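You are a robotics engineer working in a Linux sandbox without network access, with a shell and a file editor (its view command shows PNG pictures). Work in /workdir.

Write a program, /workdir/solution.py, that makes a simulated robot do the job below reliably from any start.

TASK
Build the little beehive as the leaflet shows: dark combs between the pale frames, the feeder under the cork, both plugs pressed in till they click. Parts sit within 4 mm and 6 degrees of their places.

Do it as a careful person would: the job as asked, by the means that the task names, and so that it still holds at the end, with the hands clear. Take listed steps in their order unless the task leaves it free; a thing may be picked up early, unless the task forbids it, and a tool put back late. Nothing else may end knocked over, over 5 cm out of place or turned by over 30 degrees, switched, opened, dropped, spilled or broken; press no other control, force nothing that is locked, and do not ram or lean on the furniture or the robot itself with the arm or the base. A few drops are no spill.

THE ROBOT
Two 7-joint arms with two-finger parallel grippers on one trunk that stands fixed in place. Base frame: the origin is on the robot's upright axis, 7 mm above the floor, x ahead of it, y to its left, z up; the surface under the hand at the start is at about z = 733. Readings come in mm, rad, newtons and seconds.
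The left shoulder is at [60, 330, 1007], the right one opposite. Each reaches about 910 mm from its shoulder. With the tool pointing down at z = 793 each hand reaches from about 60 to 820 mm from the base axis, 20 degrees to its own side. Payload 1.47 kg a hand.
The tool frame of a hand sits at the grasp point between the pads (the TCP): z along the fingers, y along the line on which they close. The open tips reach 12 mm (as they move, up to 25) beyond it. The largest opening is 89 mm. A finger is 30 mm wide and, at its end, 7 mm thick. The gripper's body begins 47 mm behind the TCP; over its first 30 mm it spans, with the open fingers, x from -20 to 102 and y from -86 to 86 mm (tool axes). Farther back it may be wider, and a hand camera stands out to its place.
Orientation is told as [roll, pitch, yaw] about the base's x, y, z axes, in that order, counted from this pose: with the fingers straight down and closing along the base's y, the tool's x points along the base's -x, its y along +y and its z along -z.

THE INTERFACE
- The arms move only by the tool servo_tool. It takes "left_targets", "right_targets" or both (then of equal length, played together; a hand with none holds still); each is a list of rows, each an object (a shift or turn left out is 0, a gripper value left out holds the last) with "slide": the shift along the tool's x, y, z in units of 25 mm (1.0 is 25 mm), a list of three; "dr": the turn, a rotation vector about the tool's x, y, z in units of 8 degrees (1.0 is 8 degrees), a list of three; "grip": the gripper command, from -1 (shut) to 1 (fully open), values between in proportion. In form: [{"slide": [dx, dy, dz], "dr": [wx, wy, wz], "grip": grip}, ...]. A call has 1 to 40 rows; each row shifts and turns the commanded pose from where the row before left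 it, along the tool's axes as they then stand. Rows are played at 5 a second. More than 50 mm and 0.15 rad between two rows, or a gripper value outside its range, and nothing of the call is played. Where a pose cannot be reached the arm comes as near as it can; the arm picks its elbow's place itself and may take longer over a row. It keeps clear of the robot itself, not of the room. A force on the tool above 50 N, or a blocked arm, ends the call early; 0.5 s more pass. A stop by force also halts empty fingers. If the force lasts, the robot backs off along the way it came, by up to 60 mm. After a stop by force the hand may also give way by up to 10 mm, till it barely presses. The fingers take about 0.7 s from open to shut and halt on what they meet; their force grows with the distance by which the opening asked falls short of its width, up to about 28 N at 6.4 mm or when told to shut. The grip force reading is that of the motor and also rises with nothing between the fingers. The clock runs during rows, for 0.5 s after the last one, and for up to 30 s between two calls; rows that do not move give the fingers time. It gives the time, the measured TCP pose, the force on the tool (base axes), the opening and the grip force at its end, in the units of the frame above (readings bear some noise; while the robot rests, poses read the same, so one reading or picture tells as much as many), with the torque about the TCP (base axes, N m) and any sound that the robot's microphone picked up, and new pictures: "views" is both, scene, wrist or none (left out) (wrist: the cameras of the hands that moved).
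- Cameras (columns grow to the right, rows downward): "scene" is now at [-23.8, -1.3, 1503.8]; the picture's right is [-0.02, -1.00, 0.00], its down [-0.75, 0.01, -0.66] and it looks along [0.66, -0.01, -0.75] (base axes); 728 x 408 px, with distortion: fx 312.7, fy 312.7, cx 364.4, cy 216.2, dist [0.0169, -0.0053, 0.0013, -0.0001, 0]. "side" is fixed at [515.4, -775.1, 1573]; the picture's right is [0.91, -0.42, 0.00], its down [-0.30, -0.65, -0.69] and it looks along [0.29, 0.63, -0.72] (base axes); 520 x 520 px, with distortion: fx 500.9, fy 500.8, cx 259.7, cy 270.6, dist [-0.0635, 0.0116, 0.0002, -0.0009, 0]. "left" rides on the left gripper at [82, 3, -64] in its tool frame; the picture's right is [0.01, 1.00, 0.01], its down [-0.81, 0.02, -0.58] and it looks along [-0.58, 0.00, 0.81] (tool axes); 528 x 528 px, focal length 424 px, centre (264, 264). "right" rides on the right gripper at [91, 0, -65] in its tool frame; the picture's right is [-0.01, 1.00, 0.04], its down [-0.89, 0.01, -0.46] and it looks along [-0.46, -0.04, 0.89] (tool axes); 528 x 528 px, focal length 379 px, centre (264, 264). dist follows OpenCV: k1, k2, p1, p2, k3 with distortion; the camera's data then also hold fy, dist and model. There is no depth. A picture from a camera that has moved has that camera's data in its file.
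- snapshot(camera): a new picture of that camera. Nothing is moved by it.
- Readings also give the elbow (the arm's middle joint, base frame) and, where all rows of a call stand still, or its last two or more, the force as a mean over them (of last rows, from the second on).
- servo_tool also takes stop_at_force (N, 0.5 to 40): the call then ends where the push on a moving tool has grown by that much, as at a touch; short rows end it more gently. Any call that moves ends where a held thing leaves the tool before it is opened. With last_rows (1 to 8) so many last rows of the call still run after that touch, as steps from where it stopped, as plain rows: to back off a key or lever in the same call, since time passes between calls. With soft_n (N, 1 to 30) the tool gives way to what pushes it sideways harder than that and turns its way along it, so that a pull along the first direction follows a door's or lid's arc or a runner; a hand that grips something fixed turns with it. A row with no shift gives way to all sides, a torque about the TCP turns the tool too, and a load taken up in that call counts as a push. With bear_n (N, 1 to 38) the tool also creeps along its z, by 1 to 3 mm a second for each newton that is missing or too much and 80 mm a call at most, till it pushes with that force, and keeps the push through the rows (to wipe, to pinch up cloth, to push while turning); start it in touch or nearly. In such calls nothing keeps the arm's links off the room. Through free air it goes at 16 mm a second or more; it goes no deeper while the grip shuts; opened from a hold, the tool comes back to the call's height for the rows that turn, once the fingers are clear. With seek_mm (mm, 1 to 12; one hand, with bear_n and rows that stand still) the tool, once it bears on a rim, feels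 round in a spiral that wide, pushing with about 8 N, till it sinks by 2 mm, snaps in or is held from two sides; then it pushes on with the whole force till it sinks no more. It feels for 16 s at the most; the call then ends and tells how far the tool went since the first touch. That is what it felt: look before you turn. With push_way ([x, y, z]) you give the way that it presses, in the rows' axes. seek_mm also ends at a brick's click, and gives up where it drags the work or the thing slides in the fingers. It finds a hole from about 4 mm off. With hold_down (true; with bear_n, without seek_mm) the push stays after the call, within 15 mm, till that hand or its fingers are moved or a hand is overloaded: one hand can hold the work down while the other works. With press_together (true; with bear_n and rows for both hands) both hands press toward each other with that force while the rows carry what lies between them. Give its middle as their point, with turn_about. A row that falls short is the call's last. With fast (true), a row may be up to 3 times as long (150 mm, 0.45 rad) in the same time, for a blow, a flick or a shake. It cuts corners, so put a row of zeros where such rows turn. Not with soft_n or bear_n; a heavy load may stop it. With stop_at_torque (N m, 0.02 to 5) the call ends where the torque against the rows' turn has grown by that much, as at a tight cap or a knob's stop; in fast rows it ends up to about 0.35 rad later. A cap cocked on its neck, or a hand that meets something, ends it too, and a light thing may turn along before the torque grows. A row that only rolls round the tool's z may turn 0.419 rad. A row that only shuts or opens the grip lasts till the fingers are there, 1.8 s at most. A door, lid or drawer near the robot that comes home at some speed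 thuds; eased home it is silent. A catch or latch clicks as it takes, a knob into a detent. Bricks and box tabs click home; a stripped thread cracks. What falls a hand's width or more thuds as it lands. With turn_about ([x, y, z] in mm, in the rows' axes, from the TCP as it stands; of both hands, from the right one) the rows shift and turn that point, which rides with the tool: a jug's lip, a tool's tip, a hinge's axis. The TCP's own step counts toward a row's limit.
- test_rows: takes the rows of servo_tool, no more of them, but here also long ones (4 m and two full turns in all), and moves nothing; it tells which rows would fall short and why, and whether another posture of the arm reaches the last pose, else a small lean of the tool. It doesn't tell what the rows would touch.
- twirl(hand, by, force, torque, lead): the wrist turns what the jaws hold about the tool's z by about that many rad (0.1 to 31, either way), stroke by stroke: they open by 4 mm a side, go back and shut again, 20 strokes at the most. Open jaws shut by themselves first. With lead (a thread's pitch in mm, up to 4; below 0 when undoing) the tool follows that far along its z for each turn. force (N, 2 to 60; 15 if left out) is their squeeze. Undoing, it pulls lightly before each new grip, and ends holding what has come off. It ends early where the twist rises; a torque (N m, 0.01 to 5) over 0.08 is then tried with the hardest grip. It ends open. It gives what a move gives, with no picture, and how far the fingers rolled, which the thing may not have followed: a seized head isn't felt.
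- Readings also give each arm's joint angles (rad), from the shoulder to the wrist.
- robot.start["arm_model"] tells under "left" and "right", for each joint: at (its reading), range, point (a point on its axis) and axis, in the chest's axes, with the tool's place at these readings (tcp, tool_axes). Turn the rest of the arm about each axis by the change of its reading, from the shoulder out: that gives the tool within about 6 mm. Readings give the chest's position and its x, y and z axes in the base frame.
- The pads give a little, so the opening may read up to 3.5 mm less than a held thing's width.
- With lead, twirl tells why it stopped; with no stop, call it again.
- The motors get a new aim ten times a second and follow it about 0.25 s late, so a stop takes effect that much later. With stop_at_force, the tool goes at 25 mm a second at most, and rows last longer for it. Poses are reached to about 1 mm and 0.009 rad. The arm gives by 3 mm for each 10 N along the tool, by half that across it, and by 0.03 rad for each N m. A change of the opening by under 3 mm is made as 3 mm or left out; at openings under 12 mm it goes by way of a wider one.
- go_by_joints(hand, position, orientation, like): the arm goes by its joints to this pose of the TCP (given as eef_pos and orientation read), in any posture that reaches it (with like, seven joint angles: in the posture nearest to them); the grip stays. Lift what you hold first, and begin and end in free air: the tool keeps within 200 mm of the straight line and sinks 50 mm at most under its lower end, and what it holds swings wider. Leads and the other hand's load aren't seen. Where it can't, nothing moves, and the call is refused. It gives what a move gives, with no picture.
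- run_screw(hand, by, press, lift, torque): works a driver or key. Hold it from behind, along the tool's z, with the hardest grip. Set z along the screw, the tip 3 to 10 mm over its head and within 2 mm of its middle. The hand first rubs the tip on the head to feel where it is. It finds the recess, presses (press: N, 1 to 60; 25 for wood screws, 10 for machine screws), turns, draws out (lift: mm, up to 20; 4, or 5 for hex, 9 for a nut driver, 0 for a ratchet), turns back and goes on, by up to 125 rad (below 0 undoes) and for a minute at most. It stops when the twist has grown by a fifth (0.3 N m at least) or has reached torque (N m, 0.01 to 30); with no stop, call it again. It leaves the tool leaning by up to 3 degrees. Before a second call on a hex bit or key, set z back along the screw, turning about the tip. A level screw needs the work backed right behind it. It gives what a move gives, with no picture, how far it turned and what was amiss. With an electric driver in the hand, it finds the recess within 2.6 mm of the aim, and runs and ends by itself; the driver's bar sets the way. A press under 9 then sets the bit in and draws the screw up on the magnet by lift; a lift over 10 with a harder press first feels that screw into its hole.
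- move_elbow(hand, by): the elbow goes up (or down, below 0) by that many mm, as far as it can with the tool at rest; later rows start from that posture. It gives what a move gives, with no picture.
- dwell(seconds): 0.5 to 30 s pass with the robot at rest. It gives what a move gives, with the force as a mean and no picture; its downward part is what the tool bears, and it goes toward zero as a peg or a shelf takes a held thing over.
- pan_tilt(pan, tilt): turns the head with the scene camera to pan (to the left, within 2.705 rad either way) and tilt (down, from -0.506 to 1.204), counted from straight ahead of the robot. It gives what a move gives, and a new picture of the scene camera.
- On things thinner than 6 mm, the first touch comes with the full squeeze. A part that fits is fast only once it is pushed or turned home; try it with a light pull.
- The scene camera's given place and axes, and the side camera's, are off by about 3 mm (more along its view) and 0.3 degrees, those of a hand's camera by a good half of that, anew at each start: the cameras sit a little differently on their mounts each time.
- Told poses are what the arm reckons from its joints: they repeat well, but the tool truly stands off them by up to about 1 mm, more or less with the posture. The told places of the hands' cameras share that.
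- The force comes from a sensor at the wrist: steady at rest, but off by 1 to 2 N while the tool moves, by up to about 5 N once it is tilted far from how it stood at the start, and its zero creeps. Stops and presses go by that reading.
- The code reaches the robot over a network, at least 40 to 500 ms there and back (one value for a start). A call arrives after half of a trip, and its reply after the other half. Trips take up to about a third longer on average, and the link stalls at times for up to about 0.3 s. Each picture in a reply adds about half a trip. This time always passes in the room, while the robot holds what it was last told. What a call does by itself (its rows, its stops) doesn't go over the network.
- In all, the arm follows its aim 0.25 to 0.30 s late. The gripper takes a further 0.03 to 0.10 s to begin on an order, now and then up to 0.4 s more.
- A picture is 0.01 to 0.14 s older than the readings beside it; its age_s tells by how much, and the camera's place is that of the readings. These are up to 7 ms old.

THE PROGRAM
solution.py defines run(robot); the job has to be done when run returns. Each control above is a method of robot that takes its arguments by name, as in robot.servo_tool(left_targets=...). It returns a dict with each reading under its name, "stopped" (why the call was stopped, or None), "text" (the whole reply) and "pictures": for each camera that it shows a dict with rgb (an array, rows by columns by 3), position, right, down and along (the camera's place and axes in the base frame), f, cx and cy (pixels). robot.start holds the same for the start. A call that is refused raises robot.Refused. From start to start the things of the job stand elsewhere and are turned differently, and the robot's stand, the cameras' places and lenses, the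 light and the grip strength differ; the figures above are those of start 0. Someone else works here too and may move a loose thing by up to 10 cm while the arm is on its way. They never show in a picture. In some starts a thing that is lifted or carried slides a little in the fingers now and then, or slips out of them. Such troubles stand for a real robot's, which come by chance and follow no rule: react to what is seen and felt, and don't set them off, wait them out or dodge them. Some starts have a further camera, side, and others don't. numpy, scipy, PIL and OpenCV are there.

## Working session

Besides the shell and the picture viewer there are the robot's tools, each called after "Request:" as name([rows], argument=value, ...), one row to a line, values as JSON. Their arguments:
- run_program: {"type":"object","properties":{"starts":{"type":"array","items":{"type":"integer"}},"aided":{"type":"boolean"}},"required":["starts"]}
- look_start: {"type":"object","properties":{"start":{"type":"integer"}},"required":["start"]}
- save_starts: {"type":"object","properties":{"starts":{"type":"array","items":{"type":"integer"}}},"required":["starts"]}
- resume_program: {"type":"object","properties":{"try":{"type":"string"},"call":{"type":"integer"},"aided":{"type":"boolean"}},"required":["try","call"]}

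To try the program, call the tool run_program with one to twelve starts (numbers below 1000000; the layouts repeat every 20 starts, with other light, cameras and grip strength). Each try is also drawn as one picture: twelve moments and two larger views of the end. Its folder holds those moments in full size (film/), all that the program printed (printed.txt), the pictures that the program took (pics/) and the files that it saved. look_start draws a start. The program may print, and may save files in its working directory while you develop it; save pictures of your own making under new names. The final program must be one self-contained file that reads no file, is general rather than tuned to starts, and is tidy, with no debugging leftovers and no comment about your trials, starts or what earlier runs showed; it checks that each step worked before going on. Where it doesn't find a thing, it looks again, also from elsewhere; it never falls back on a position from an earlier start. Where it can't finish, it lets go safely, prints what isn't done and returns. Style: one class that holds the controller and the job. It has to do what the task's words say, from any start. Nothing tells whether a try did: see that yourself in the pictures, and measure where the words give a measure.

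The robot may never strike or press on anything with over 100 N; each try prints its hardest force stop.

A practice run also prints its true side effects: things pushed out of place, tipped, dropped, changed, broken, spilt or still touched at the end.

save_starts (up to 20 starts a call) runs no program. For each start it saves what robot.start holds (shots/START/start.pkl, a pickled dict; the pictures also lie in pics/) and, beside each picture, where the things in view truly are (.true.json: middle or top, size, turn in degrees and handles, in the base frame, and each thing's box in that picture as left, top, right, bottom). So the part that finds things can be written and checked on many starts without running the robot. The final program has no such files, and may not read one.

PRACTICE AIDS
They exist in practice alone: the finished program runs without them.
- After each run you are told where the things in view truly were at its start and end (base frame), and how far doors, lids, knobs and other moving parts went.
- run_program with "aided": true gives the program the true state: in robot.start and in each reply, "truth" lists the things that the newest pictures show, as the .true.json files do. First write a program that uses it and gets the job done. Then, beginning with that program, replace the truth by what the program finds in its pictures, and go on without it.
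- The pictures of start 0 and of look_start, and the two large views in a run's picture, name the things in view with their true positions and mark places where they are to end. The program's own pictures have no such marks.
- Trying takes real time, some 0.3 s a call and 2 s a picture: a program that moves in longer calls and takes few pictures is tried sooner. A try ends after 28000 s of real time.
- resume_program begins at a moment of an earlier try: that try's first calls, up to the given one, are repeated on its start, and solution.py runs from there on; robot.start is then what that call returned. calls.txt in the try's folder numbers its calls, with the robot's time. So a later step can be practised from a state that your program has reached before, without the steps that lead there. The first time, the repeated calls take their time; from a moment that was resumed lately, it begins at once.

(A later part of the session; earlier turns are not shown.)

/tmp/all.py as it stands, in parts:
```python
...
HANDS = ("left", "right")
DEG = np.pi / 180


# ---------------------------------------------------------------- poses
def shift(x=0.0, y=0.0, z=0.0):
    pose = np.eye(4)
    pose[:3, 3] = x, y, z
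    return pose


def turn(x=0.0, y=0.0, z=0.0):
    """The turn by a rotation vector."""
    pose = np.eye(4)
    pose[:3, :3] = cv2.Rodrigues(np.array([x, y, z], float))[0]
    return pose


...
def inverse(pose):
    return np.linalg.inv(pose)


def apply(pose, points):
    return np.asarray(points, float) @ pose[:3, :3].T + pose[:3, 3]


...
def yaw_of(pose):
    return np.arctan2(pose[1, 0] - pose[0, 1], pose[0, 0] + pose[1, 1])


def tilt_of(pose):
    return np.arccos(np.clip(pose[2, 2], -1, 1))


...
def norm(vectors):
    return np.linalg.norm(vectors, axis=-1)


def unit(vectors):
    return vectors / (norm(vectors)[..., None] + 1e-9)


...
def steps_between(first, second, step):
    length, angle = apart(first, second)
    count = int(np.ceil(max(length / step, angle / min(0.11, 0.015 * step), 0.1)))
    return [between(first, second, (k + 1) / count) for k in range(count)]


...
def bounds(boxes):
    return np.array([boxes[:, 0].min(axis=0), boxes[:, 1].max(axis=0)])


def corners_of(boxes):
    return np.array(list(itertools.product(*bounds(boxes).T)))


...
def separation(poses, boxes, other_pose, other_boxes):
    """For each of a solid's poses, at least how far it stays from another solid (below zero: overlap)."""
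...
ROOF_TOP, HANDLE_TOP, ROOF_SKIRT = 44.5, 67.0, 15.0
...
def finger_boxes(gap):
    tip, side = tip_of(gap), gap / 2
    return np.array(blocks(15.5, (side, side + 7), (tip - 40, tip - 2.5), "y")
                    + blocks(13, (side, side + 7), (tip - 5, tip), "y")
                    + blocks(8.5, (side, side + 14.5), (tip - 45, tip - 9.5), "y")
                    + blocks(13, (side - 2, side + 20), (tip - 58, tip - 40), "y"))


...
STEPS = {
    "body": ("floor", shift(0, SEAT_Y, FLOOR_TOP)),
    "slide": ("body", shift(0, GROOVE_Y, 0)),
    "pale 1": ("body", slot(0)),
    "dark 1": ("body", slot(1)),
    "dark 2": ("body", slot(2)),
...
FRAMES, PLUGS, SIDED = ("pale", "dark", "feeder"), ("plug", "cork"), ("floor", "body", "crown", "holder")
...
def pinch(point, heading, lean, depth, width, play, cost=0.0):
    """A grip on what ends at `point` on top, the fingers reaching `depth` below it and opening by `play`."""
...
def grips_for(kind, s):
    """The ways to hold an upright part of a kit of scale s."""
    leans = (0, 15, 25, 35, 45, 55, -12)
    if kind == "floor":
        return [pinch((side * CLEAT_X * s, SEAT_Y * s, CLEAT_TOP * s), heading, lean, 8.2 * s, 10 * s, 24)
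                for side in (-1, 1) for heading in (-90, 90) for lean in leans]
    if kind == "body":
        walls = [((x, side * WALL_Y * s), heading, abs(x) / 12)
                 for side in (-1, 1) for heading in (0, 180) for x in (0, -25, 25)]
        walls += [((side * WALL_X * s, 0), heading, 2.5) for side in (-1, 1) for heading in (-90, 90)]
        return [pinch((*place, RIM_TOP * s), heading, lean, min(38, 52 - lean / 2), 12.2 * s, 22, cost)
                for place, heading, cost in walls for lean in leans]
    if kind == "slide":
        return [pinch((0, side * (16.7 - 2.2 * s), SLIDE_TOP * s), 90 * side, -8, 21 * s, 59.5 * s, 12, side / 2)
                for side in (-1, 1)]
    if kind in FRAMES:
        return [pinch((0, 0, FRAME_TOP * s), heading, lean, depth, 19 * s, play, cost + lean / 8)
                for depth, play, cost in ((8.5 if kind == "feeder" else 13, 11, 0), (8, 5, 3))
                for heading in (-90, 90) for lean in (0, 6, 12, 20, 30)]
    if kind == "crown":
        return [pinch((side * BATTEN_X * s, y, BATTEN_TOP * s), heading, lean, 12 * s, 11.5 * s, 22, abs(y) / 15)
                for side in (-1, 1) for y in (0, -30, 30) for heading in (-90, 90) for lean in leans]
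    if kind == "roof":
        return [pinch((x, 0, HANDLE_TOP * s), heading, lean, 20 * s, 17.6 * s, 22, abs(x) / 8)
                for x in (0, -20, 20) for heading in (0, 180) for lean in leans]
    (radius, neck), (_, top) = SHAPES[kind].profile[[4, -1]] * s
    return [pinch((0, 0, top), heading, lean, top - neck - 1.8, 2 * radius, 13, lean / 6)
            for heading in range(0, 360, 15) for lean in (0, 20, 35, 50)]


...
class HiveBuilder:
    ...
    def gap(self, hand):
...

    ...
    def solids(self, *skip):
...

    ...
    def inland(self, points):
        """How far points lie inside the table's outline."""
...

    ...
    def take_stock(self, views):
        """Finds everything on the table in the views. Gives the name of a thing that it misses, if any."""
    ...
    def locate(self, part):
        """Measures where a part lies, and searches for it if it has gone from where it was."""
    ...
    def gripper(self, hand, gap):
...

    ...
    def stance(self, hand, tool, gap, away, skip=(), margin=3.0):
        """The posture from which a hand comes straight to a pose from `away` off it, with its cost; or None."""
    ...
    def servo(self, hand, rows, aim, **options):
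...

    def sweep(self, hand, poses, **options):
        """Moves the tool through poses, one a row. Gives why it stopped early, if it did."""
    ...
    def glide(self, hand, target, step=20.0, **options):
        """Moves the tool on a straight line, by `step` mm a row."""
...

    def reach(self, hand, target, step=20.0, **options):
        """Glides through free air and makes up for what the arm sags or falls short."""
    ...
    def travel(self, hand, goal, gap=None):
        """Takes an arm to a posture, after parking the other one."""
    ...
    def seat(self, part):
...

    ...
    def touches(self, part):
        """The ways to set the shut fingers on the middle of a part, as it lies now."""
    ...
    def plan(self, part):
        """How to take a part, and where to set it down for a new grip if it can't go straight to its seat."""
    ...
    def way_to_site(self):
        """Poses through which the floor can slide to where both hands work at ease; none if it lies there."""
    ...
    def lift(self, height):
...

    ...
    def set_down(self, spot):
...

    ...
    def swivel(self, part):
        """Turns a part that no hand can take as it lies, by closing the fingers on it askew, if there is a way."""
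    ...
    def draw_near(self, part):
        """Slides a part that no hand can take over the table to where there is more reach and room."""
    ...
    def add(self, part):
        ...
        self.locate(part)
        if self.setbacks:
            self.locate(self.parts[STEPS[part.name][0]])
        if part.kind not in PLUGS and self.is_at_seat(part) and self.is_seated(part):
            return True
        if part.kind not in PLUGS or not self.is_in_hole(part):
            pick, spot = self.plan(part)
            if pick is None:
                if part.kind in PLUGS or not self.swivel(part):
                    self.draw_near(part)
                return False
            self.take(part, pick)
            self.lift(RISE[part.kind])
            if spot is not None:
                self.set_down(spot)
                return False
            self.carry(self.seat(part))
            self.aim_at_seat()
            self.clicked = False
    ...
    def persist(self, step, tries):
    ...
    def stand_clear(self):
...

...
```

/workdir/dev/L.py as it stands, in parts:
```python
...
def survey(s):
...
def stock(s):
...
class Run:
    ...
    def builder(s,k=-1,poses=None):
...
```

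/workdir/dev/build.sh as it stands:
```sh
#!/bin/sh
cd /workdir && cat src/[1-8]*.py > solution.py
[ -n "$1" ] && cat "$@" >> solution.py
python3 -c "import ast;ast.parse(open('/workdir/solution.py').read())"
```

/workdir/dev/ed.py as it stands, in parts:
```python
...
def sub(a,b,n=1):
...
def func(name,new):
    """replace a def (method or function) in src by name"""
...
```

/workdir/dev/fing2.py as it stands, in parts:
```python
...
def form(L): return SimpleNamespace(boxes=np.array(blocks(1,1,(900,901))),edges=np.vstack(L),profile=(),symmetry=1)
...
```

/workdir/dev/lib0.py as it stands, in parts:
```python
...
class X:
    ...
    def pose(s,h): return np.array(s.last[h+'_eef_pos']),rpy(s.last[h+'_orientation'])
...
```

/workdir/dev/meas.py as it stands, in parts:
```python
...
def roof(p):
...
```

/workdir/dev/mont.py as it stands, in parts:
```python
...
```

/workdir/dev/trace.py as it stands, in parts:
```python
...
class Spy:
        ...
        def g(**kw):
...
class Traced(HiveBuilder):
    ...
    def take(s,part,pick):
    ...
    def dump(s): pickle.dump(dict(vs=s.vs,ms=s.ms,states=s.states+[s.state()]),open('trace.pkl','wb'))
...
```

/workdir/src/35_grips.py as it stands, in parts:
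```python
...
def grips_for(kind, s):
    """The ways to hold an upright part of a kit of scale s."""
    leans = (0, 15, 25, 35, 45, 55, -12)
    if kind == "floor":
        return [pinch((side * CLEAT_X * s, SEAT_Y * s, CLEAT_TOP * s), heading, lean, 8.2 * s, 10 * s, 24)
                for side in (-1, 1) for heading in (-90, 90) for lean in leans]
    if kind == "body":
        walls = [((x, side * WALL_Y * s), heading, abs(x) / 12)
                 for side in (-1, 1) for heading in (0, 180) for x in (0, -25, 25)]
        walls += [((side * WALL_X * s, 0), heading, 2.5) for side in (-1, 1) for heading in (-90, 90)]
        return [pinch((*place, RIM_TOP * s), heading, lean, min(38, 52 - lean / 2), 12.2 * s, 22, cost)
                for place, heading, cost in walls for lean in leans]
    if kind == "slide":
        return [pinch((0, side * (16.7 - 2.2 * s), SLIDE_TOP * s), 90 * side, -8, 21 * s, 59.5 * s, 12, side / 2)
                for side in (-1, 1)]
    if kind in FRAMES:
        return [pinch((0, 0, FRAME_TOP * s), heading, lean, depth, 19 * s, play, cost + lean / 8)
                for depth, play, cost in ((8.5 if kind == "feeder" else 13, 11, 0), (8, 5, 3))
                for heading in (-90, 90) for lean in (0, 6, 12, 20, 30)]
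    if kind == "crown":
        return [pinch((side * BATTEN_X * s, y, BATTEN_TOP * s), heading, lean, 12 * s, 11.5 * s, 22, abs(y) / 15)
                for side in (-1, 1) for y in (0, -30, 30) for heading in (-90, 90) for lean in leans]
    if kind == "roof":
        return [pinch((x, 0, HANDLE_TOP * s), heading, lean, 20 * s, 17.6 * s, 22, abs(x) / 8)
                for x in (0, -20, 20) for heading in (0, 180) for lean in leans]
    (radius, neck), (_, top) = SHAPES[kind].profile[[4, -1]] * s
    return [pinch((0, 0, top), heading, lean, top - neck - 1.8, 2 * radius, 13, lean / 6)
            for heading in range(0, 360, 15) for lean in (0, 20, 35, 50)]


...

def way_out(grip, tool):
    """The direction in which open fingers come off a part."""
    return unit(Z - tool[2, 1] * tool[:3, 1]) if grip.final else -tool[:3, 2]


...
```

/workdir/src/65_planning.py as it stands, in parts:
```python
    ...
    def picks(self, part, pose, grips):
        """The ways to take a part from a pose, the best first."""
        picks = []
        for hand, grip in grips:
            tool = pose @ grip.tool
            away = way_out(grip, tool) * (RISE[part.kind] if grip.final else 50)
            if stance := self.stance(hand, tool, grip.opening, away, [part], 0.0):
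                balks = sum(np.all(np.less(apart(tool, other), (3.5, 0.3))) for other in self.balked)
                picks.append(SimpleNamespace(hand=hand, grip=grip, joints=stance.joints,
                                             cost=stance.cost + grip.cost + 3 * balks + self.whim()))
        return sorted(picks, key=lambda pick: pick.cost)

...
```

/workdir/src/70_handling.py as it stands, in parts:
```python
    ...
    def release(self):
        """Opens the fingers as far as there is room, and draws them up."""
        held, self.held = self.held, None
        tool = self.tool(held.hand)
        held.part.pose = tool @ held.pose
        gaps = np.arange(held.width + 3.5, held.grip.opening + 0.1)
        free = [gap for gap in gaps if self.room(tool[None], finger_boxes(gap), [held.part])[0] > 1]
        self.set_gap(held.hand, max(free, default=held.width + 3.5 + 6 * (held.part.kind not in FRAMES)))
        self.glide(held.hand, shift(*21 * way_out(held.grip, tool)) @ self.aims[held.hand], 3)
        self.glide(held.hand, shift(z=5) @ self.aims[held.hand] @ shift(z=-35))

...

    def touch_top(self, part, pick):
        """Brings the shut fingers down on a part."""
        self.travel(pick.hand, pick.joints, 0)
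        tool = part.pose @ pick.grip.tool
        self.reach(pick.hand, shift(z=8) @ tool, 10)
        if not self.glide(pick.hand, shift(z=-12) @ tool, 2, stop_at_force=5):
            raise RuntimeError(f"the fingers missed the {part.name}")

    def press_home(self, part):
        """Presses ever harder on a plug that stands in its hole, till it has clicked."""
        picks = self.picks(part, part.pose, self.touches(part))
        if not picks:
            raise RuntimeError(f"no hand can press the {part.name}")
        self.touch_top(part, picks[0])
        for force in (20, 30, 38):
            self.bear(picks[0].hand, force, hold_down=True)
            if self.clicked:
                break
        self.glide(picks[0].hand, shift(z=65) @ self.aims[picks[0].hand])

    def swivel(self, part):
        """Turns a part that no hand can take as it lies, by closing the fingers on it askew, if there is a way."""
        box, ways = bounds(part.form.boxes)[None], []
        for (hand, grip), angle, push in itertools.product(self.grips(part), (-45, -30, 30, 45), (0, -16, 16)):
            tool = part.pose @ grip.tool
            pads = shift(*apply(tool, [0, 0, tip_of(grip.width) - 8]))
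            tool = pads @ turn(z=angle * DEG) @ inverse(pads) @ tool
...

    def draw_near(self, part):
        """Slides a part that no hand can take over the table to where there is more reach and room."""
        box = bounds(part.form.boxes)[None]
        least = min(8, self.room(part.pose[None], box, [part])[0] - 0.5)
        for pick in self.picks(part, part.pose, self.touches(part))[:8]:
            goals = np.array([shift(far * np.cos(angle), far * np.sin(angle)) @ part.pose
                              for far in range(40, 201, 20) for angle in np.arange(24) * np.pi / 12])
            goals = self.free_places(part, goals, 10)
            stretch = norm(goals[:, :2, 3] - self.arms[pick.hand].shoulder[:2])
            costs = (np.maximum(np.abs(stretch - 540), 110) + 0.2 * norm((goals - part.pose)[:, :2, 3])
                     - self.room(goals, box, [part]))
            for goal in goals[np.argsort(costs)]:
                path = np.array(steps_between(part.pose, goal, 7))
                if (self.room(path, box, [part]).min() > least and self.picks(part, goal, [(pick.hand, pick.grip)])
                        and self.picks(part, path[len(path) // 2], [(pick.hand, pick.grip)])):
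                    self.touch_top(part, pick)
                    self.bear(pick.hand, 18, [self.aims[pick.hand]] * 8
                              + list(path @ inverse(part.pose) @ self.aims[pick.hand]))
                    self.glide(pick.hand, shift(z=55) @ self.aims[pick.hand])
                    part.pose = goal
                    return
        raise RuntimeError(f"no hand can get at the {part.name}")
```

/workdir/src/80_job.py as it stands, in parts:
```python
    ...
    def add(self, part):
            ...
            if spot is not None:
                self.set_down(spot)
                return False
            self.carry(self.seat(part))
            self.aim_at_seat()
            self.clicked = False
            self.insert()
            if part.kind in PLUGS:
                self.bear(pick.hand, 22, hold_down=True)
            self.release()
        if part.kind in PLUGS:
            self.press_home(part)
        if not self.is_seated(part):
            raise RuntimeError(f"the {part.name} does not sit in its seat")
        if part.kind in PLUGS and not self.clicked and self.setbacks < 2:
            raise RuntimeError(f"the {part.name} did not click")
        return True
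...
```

View /workdir/v/a.png

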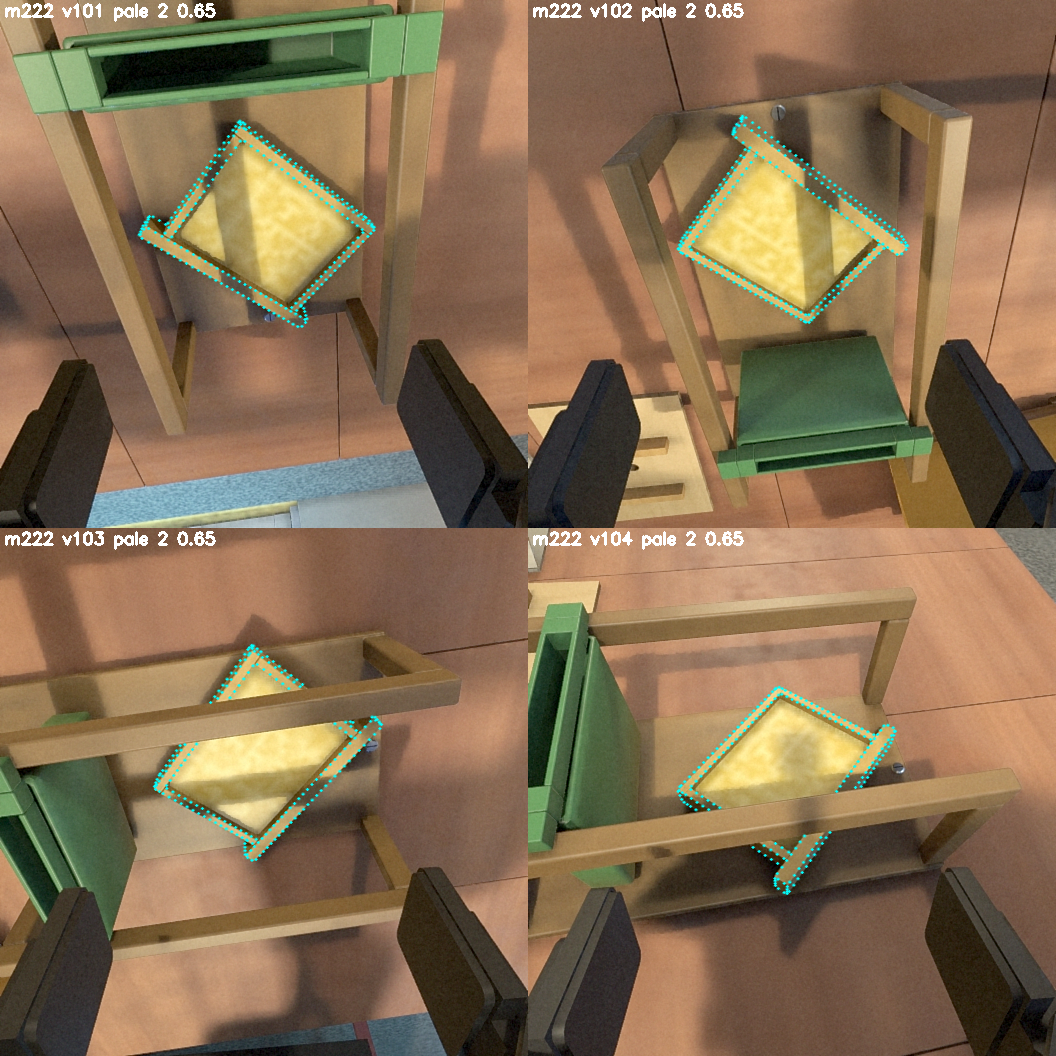

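```bash
cd /workdir/dev && cp -r ../src ../src_027 && python - <<'E'
from ed import *
func('swivel','')
func('touch_top','')
func('press_home','''
    def press_home(self, part):
        """Presses ever harder with the shut fingers on a plug that stands in its hole, till it has clicked."""
        top = apply(part.pose, part.form.profile[-1, 1] * Z)
        picks = self.picks(part, part.pose, itertools.product(HANDS, touches(part.pose, top, 0)))
        if not picks:
            raise RuntimeError(f"no hand can press the {part.name}")
        hand, tool = picks[0].hand, part.pose @ picks[0].grip.tool
        self.travel(hand, picks[0].joints, 0)
        self.reach(hand, shift(z=8) @ tool, 10)
        if not self.glide(hand, shift(z=-12) @ tool, 2, stop_at_force=5):
            raise RuntimeError(f"the fingers missed the {part.name}")
        for force in (20, 30, 38):
            self.bear(hand, force)
            if self.clicked:
                break
        self.glide(hand, shift(z=50) @ tool, 40)
''')
func('draw_near','''
    def pushes(self, part):
        """The ways to set the shut fingers behind an edge of a part as it lies, to push it along their `way`."""
        boxes, pushes = part.form.boxes, []
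        for box, way in itertools.product(boxes, (X, Y, Z, -X, -Y, -Z)):
            face = box.mean(axis=0) - way * np.ptp(box, axis=0) / 2
            lever = np.cross(way, face - bounds(boxes).mean(axis=0)) @ part.pose[2, :3]
            if abs(way @ part.pose[2, :3]) > 0.4 or abs(lever) > 20:
                continue
            edge = (*apply(part.pose, face)[:2], apply(part.pose, corners_of(box[None]))[:, 2].max())
            backs = np.array([shift(*-far * way) for far in range(0, 60, 3)])
            for depth, cost in ((12, 0), (2.5, 5)):
                for touch in touches(part.pose, edge, depth):
                    clear = np.flatnonzero(separation(backs @ touch.tool, finger_boxes(0), np.eye(4), boxes) > 0.2)
                    if len(clear) > 1:
                        touch.tool, touch.cost = backs[clear[1]] @ touch.tool, touch.cost + cost
                        touch.way = unit(part.pose[:3, :3] @ way * [1, 1, 0])
                        pushes += [(hand, touch) for hand in HANDS if self.fits(part, hand, touch)]
        return pushes

    def shove(self, part):
        """Pushes a part that no hand can take toward where there is more reach and room."""
        box = bounds(part.form.boxes)[None]
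        least = min(8, self.room(part.pose[None], part.form.boxes, [part])[0] - 1.5)

        def unease(poses):
            middles = poses[:, :2] @ [*box[0].mean(axis=0), 1]
            stretch = np.min([norm(middles - arm.shoulder[:2]) for arm in self.arms.values()], axis=0)
            room = np.min([separation(poses, box, pose, bounds(boxes)[None]) for pose, boxes in self.solids(part)], axis=0)
            return (np.maximum(np.abs(stretch - 520), 120) + np.maximum(60 - room, 0) ** 1.5 / 8
                    + 3 * np.maximum(170 - self.inland(middles), 0))

        options = []
        for pick, angle in itertools.product(self.picks(part, part.pose, self.pushes(part)), (-24, -12, 0, 12, 24)):
            fars = np.arange(0, 221, 10)
            poses = np.array([shift(*far * apply(turn(z=angle * DEG), pick.grip.way)) for far in fars]) @ part.pose
            free = np.cumprod((self.room(poses, part.form.boxes, [part]) > least)
                              & (self.room(poses @ pick.grip.tool, self.gripper(pick.hand, 0), [part]) > 1))
            costs = unease(poses) + 0.1 * fars + 0.3 * abs(angle) + 2 * pick.cost
            options += [(costs[k], pick, poses[k]) for k in np.flatnonzero(free)[3:]]
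        for _, pick, goal in sorted(options, key=lambda option: option[0]):
            if self.picks(part, goal, [(pick.hand, pick.grip)]):
                break
        else:
            raise RuntimeError(f"no hand can get at the {part.name}")
        hand, tool = pick.hand, part.pose @ pick.grip.tool
        self.travel(hand, pick.joints, 0)
        self.reach(hand, shift(z=4) @ tool, 4, stop_at_force=6)
        self.glide(hand, shift(z=-4) @ tool, 1.5, stop_at_force=3)
        self.glide(hand, goal @ inverse(part.pose) @ self.aims[hand], 5, stop_at_force=20)
        part.pose = shift(*(self.tool(hand) - tool)[:2, 3]) @ part.pose
        self.glide(hand, shift(*-4 * pick.grip.way) @ self.aims[hand], 2)
        self.glide(hand, shift(*self.lead(part, pick.grip, tool)) @ self.aims[hand], 10)
''')
func('touches','''
    def lead(self, part, grip, tool):
        """The straight way by which a hand comes to a grip, and leaves it."""
        way = way_out(grip, tool)
        return way * (RISE[part.kind] if way[2] > 0.5 else 50)
''')
sub("""            away = way_out(grip, tool) * (RISE[part.kind] if grip.final else 50)
            if stance := self.stance(hand, tool, grip.opening, away, [part], 0.0):""",
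"""            if stance := self.stance(hand, tool, grip.opening, self.lead(part, grip, tool), [part], 0.0):""")
sub('''def way_out(grip, tool):''','''def touches(pose, point, depth):
    """The ways to bring the shut fingers to `depth` below a point, as grips on a part that has a certain pose."""
    grips = [pinch(point, heading, lean, depth, 0, 0, lean / 10)
             for heading in range(0, 360, 30) for lean in (0, 20, 35, 50, 62)]
    for grip in grips:
        grip.tool = inverse(pose) @ grip.tool
    return grips


def way_out(grip, tool):''')
func('fits','''
    def fits(self, part, hand, grip):
        return separation(grip.tool, self.gripper(hand, grip.opening), np.eye(4), part.form.boxes)[0] > 0
''')
func('bear','''
    def bear(self, hand, force):
        """Presses straight down, giving way to all sides. The aim then lies deeper by what the arm gives."""
        stopped = self.servo(hand, [{}] * 12, None, bear_n=force, soft_n=2, push_way=(-self.aims[hand][2, :3]).tolist())
        if not stopped:
            self.aims[hand] = shift(z=-GIVE * force) @ self.aims[hand]
''')
sub("self.bear(pick.hand, 22, hold_down=True)","self.bear(pick.hand, 22)")
sub("""        self.glide(held.hand, shift(*21 * way_out(held.grip, tool)) @ self.aims[held.hand], 3)
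""","""        start = shift(z=max((tool - self.aims[held.hand])[2, 3], 0)) @ self.aims[held.hand]
        self.sweep(held.hand, steps_between(start, shift(*21 * way_out(held.grip, tool)) @ start, 3))
""")
sub("""                for x in (0, -20, 20) for heading in (0, 180) for lean in leans]
""","""                for x in (0, -20, 20) for heading in (0, 180) for lean in leans]
""")
E
cat ../src/20_arm.py; cat mkstock.py; ls stock
```

```text
# ---------------------------------------------------------------- arms

def spin(axis, angles):
    """Rotation matrices about y (axis 1) or z (axis 2)."""
    i, j = (axis + 1) % 3, (axis + 2) % 3
    result = np.zeros(np.shape(angles) + (3, 3))
    result[..., axis, axis] = 1
    result[..., i, i] = result[..., j, j] = np.cos(angles)
    result[..., j, i] = np.sin(angles)
    result[..., i, j] = -np.sin(angles)
    return result


def make_arm(model, chest):
    """The links of an arm, whose joints turn about z and y in turn when all of them read zero."""
    pose, points, signs = np.eye(4), [], []
    for at, point, axis in zip(model["at"], np.array(model["point"]), np.array(model["axis"])):
        points.append(apply(pose, point))
        signs.append(np.sign(np.sum(pose[:3, :3] @ axis)))
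        pose = pose @ shift(*point) @ turn(*-at * axis / norm(axis)) @ shift(*-point)
    in_plane = np.array([1.0, 0.0, 1.0])
    return SimpleNamespace(
        shoulder=points[0] + chest, signs=np.array(signs), limits=np.array(model["range"]),
        upper=(points[3] - points[0]) * in_plane, fore=(points[4] - points[3]) * in_plane,
        hand=(apply(pose, model["tcp"]) - points[4]) * in_plane,
        tool=np.round(pose[:3, :3] @ np.array(model["tool_axes"]).T))


def forward(arm, joints):
    """For rows of joint angles: the tool poses, and the middles of balls that cover the arm."""
    angles = np.atleast_2d(joints) * arm.signs
    frames = list(itertools.accumulate((spin(2 - k % 2, angles[:, k]) for k in range(7)), np.matmul))
    elbow = arm.shoulder + frames[2] @ arm.upper
    bend = elbow + frames[3] @ (arm.fore * [1, 0, 0.2])
    wrist = elbow + frames[3] @ arm.fore
    tools = np.tile(np.eye(4), (len(angles), 1, 1))
    tools[:, :3, :3] = frames[6] @ arm.tool
    tools[:, :3, 3] = wrist + frames[5] @ arm.hand
    balls = [(arm.shoulder + elbow) / 2, elbow] + [bend + (wrist - bend) * k / 4 for k in range(5)]
    balls += [wrist + frames[5] @ [0, side, 0] for side in (-30, 30)]
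    balls += [wrist + frames[5] @ (arm.hand * [1, 0, k]) for k in (0, 0.2, 0.4)]
    return tools, np.stack(balls, axis=1)


ARM_BALLS = np.array([70, 75, 60, 52, 52, 55, 52, 50, 50, 52, 48, 48.0])


def postures(arm, tool, margin=0.1):
    """The joint angles that reach a tool pose, with a cost for each, the easiest first."""
    q7 = np.tile(np.arange(-3.0, 3.0, 0.025), 2)
    branch = np.repeat([1, -1], len(q7) // 2)
    frame6 = tool[:3, :3] @ arm.tool.T @ spin(2, -q7)
    reach = tool[:3, 3] - frame6 @ arm.hand - arm.shoulder
    upper, fore = norm(arm.upper), norm(arm.fore)
    cosine = (norm(reach) ** 2 - upper ** 2 - fore ** 2) / (2 * upper * fore)
    bend = np.arccos(np.clip(cosine, -1, 1))
    q4 = bend + np.arctan2(arm.upper[0], arm.upper[2]) - np.arctan2(arm.fore[0], arm.fore[2])
    in4 = spin(1, -q4) @ arm.upper + arm.fore
    in6 = np.einsum("nij,ni->nj", frame6, reach)
    ratio = in4[:, 2] / np.hypot(in6[:, 0], in6[:, 2])
    q6 = branch * np.arccos(np.clip(ratio, -1, 1)) - np.arctan2(in6[:, 0], in6[:, 2])
    in5 = np.einsum("nij,nj->ni", spin(1, q6), in6)
    q5 = np.arctan2(0, in4[:, 0]) - np.arctan2(in5[:, 1], in5[:, 0])
    frame3 = frame6 @ spin(1, -q6) @ spin(2, -q5) @ spin(1, -q4)
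    q1 = np.arctan2(frame3[:, 1, 2], frame3[:, 0, 2])
    q2 = np.arccos(np.clip(frame3[:, 2, 2], -1, 1))
    q3 = np.arctan2(frame3[:, 2, 1], -frame3[:, 2, 0])
    back = np.abs(q3) > np.pi / 2
    q1, q2, q3 = q1 + np.pi * back, np.where(back, -q2, q2), q3 + np.pi * back
    joints = wrap(np.stack([q1, q2, q3, q4, q5, q6, q7], axis=1)) * arm.signs
    room = np.minimum(joints - arm.limits[:, 0], arm.limits[:, 1] - joints).min(axis=1)
    swivel = np.arcsin(np.clip(frame3[:, 2, 1], -1, 1))
    level = np.cross([0, 0, 1], reach)
    elbow_up = np.sum(frame3[:, :, 1] * level, axis=1) / norm(level)
    cost = (swivel ** 2 + 2 * (1 - elbow_up) + 0.25 * joints[:, 4] ** 2 + 0.15 * joints[:, 2] ** 2
            + 12 * np.maximum(0.45 - room, 0) ** 2 + 6 * np.maximum(0.7 - bend, 0) ** 2)
    good = np.flatnonzero((bend > 2 * margin) & (np.abs(ratio) < 1) & (room > margin) & (elbow_up > 0.2))
    order = good[np.argsort(cost[good])]
    return joints[order], cost[order]


def follow(arm, joints, tools):
    """The postures in which an arm passes through tool poses by the least change of its joints."""
    path = []
    for tool in tools:
        for _ in range(2):
            poses = forward(arm, joints + 1e-4 * np.eye(8, 7, -1))[0]
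            errors = np.c_[(tool - poses)[:, :3, 3] / 300,
                           Rotation.from_matrix((tool @ inverse(poses))[:, :3, :3]).as_rotvec()]
            slopes = (errors[0] - errors[1:]) / 1e-4
            joints = joints + slopes @ np.linalg.solve(slopes.T @ slopes + 1e-3 * np.eye(6), errors[0])
        path.append(joints)

from L import *
for s in map(int,sys.argv[1:]):
    B,vs,tr=offline(s); t0=time.time(); miss=B.take_stock(vs)
    L=inverse(B.parts['rack'].pose)@B.parts['leaflet'].pose
    print(s,miss,L[:2,3].round(),round(yaw_of(L)/DEG),*[f'!! {p.name} {terr(B,p,tr)}' for p in B.others() if p.kind in KIND.values() and abs(terr(B,p,tr)).max()>2.5],round(time.time()-t0),end=' | ')
    st={k:v for k,v in B.robot.start.items() if k!='pictures'}
    pickle.dump((st,{k:getattr(B,k) for k in ('table','scale','mounts','mount_errors','parts','table_edge')}),open(f'stock/{s%20}.pkl','wb'))
0.pkl
1.pkl
10.pkl
11.pkl
12.pkl
13.pkl
14.pkl
15.pkl
16.pkl
17.pkl
18.pkl
19.pkl
2.pkl
3.pkl
4.pkl
5.pkl
6.pkl
7.pkl
8.pkl
9.pkl
```

```bash
cd /workdir/dev && python - <<'E'
from ed import *
sub("""ARM_BALLS = np.array([70, 75, 60, 52, 52, 55, 52, 50, 50, 52, 48, 48.0])
""","""ARM_BALLS = np.array([70, 75, 60, 52, 52, 55, 52, 50, 50, 52, 48, 48.0])
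GIVE = 0.75  # mm by which the tool lags its aim for each newton that it presses down with
""")
sub("""                if part.kind in PLUGS or not self.swivel(part):
                    self.draw_near(part)
""","""                self.shove(part)
""")
E
(python mkstock.py 40 41 42 43 44 45 46 47 > /tmp/ms1.txt &  python mkstock.py 49 50 52 53 54 58 59 > /tmp/ms2.txt; wait); cat /tmp/ms?.txt; echo
cat > w7.py <<'E'
from L import *
def fake(b):
    b.travel=b.servo=b.set_gap=b.bear=lambda *a,**k:None
    b.aims={h:np.eye(4) for h in HANDS}; b.trail=[]
    def glide(h,t,*a,**k): b.aims[h]=t; b.trail.append((h,t))
    b.glide=b.reach=glide; b.tool=lambda h:b.aims[h]
def solve(b,p,n=4):
    fake(b); out=[]
    for _ in range(n):
        t=time.time(); pick,spot=b.plan(p); c=apply(p.pose,bounds(p.form.boxes).mean(0)); at=f'({c[0]:.0f},{c[1]:.0f},{yaw_of(p.pose)/DEG:.0f})'
        if pick: out.append(at+f' pick {pick.hand} {pick.cost:.1f} w{pick.grip.width:.0f} lean {180-tilt_of(p.pose@pick.grip.tool)/DEG:.0f} {spot is None}'); break
        try: b.shove(p)
        except RuntimeError as e: out.append(at+str(e)); break
        h,T=b.trail[-5]; out.append(at+f' shove {h[0]} from {T[:3,3].round()} lean {180-tilt_of(T)/DEG:.0f} {time.time()-t:.0f}s')
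    return out
if __name__=='__main__':
  for s in sys.argv[1:]:
    if s=='f':
        r=Run('027_start65'); b=r.builder(); print(s,*solve(b,b.parts['pale 2']),flush=True); continue
    b=stock(s); st=b.way_to_site()
    if st: b.parts['floor'].pose=st[-1]
    for n in list(STEPS)[:-1]: b.parts[n].pose=b.seat(b.parts[n]); b.built.append(n)
    print(s,round(b.scale,3),*solve(b,b.parts['roof']),flush=True)
E
(timeout 400 python w7.py 8 11 15 & timeout 400 python w7.py 16 17 f; wait)
```

```text
40 None [ 427. -293.] -89 13 | 41 None [ 383. -294.] -91 15 | 42 None [ 448. -289.] -95 13 | 43 None [ 408. -280.] -90 12 | 44 None [ 401. -285.] -89 13 | 45 None [ 372. -290.] -91 12 | 46 None [ 384. -279.] -87 16 | 47 None [ 426. -304.] -92 16 | 49 None [ 394. -286.] -91 12 | 50 None [ 399. -293.] -88 13 | 52 None [ 369. -304.] -90 12 | 53 None [ 341. -260.] -93 12 | 54 None [ 481. -286.] -94 13 | 58 None [ 437. -287.] -88 12 | 59 None [ 381. -301.] -91 14 | 
16 0.968 (898,208,67) shove l from [914. 266. 813.] lean 50 8s (847,88,67) shove l from [865. 146. 815.] lean 35 12s (732,-75,67) pick right 0.3 w17 lean 15 True
8 0.962 (820,271,67) shove l from [793. 216. 823.] lean 20 16s (832,299,67) shove l from [855. 287. 823.] lean 20 14s (805,311,67) pick left 1.3 w17 lean 25 True
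17 0.936 (886,393,111) shove l from [901. 336. 830.] lean 35 9s (787,493,111) shove l from [762. 549. 830.] lean 20 17s (798,465,111) shove l from [816. 407. 830.] lean 20 16s (784,502,111) shove l from [759. 558. 830.] lean 20 16s
11 0.973 (868,218,76) shove l from [890. 211. 825.] lean 35 11s (800,236,76) shove l from [812. 297. 824.] lean 20 16s (793,207,76) shove l from [805. 268. 824.] lean 20 17s (786,178,76) shove l from [797. 239. 824.] lean 20 20s
f (697,-294,-128) shove r from [ 687. -307.  781.] lean 0 6s (679,-318,-128) shove r from [ 638. -291.  779.] lean 62 7s (481,-222,-128) pick right 1.5 w8 lean 2 False
15 0.965 (928,287,102) shove l from [931. 226. 826.] lean 62 7s (851,392,102) shove l from [873. 398. 829.] lean 35 13s (821,386,102) shove l from [716. 363. 806.] lean 0 15s (851,392,102) shove l from [873. 398. 829.] lean 35 12s
```

```bash
cd /workdir/dev && python - <<'E'
from ed import *
sub("""        return [pinch((x, 0, HANDLE_TOP * s), heading, lean, 20 * s, 17.6 * s, 22, abs(x) / 8)
                for x in (0, -20, 20) for heading in (0, 180) for lean in leans]
""","""        spans = [(x, 0, 17.6 * s, abs(x) / 8) for x in (0, -20, 20)] + [(0, 90, 87.2 * s, 4)]
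        return [pinch((x, 0, HANDLE_TOP * s), heading + back, lean, 20 * s, width, min(22, WIDEST - width), cost)
                for x, heading, width, cost in spans for back in (0, 180) for lean in leans]
""")
sub("""DEG = np.pi / 180
""","""DEG = np.pi / 180
WIDEST = 89.0
""")
E
(timeout 400 python w7.py 8 11 15 & timeout 400 python w7.py 16 17; wait); python - <<'E'
from L import *
print([(s,round(float(stock(s).scale),3)) for s in range(20)])
E
cat > rooftest.py <<'E'

class RoofTest(Traced):
    def grips(s,part): return [(h,g) for h,g in super().grips(part) if g.width>50]
    def build(s):
        s.take_stock(s.survey()); roof=s.parts['roof']; print('scale',round(s.scale,3))
        def go():
            s.locate(roof); picks=s.picks(roof,roof.pose,s.grips(roof))
            pick=max(picks[:1+s.n*3],key=lambda p:(roof.pose@p.grip.tool)[2,2]); home=roof.pose
            s.take(roof,pick); s.lift(50); print('lean',round(180-tilt_of(home@pick.grip.tool)/DEG),'gap',s.gap(pick.hand)); s.set_down(home); return True
        for s.n in range(3): s.persist(go,3)
        s.stand_clear()
def run(robot):
    b=RoofTest(robot)
    try: b.build()
    except Exception: print(traceback.format_exc()[-600:])
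    b.dump()
E
sh build.sh dev/trace.py dev/rooftest.py
```

```text
8 0.962 (820,271,67) pick left 4.6 w84 lean 15 True
16 0.968 (898,208,67) pick left 5.5 w84 lean 45 False
11 0.973 (868,218,76) pick left 4.8 w85 lean 35 True
15 0.965 (928,287,102) pick left 6.4 w84 lean 55 False
17 0.936 (886,393,111) pick left 5.1 w82 lean 35 True
[(0, 0.933), (1, 0.993), (2, 0.944), (3, 0.94), (4, 0.976), (5, 0.934), (6, 0.997), (7, 0.96), (8, 0.962), (9, 0.978), (10, 0.963), (11, 0.973), (12, 1.001), (13, 1.001), (14, 0.999), (15, 0.965), (16, 0.968), (17, 0.936), (18, 0.945), (19, 1.004)]
```

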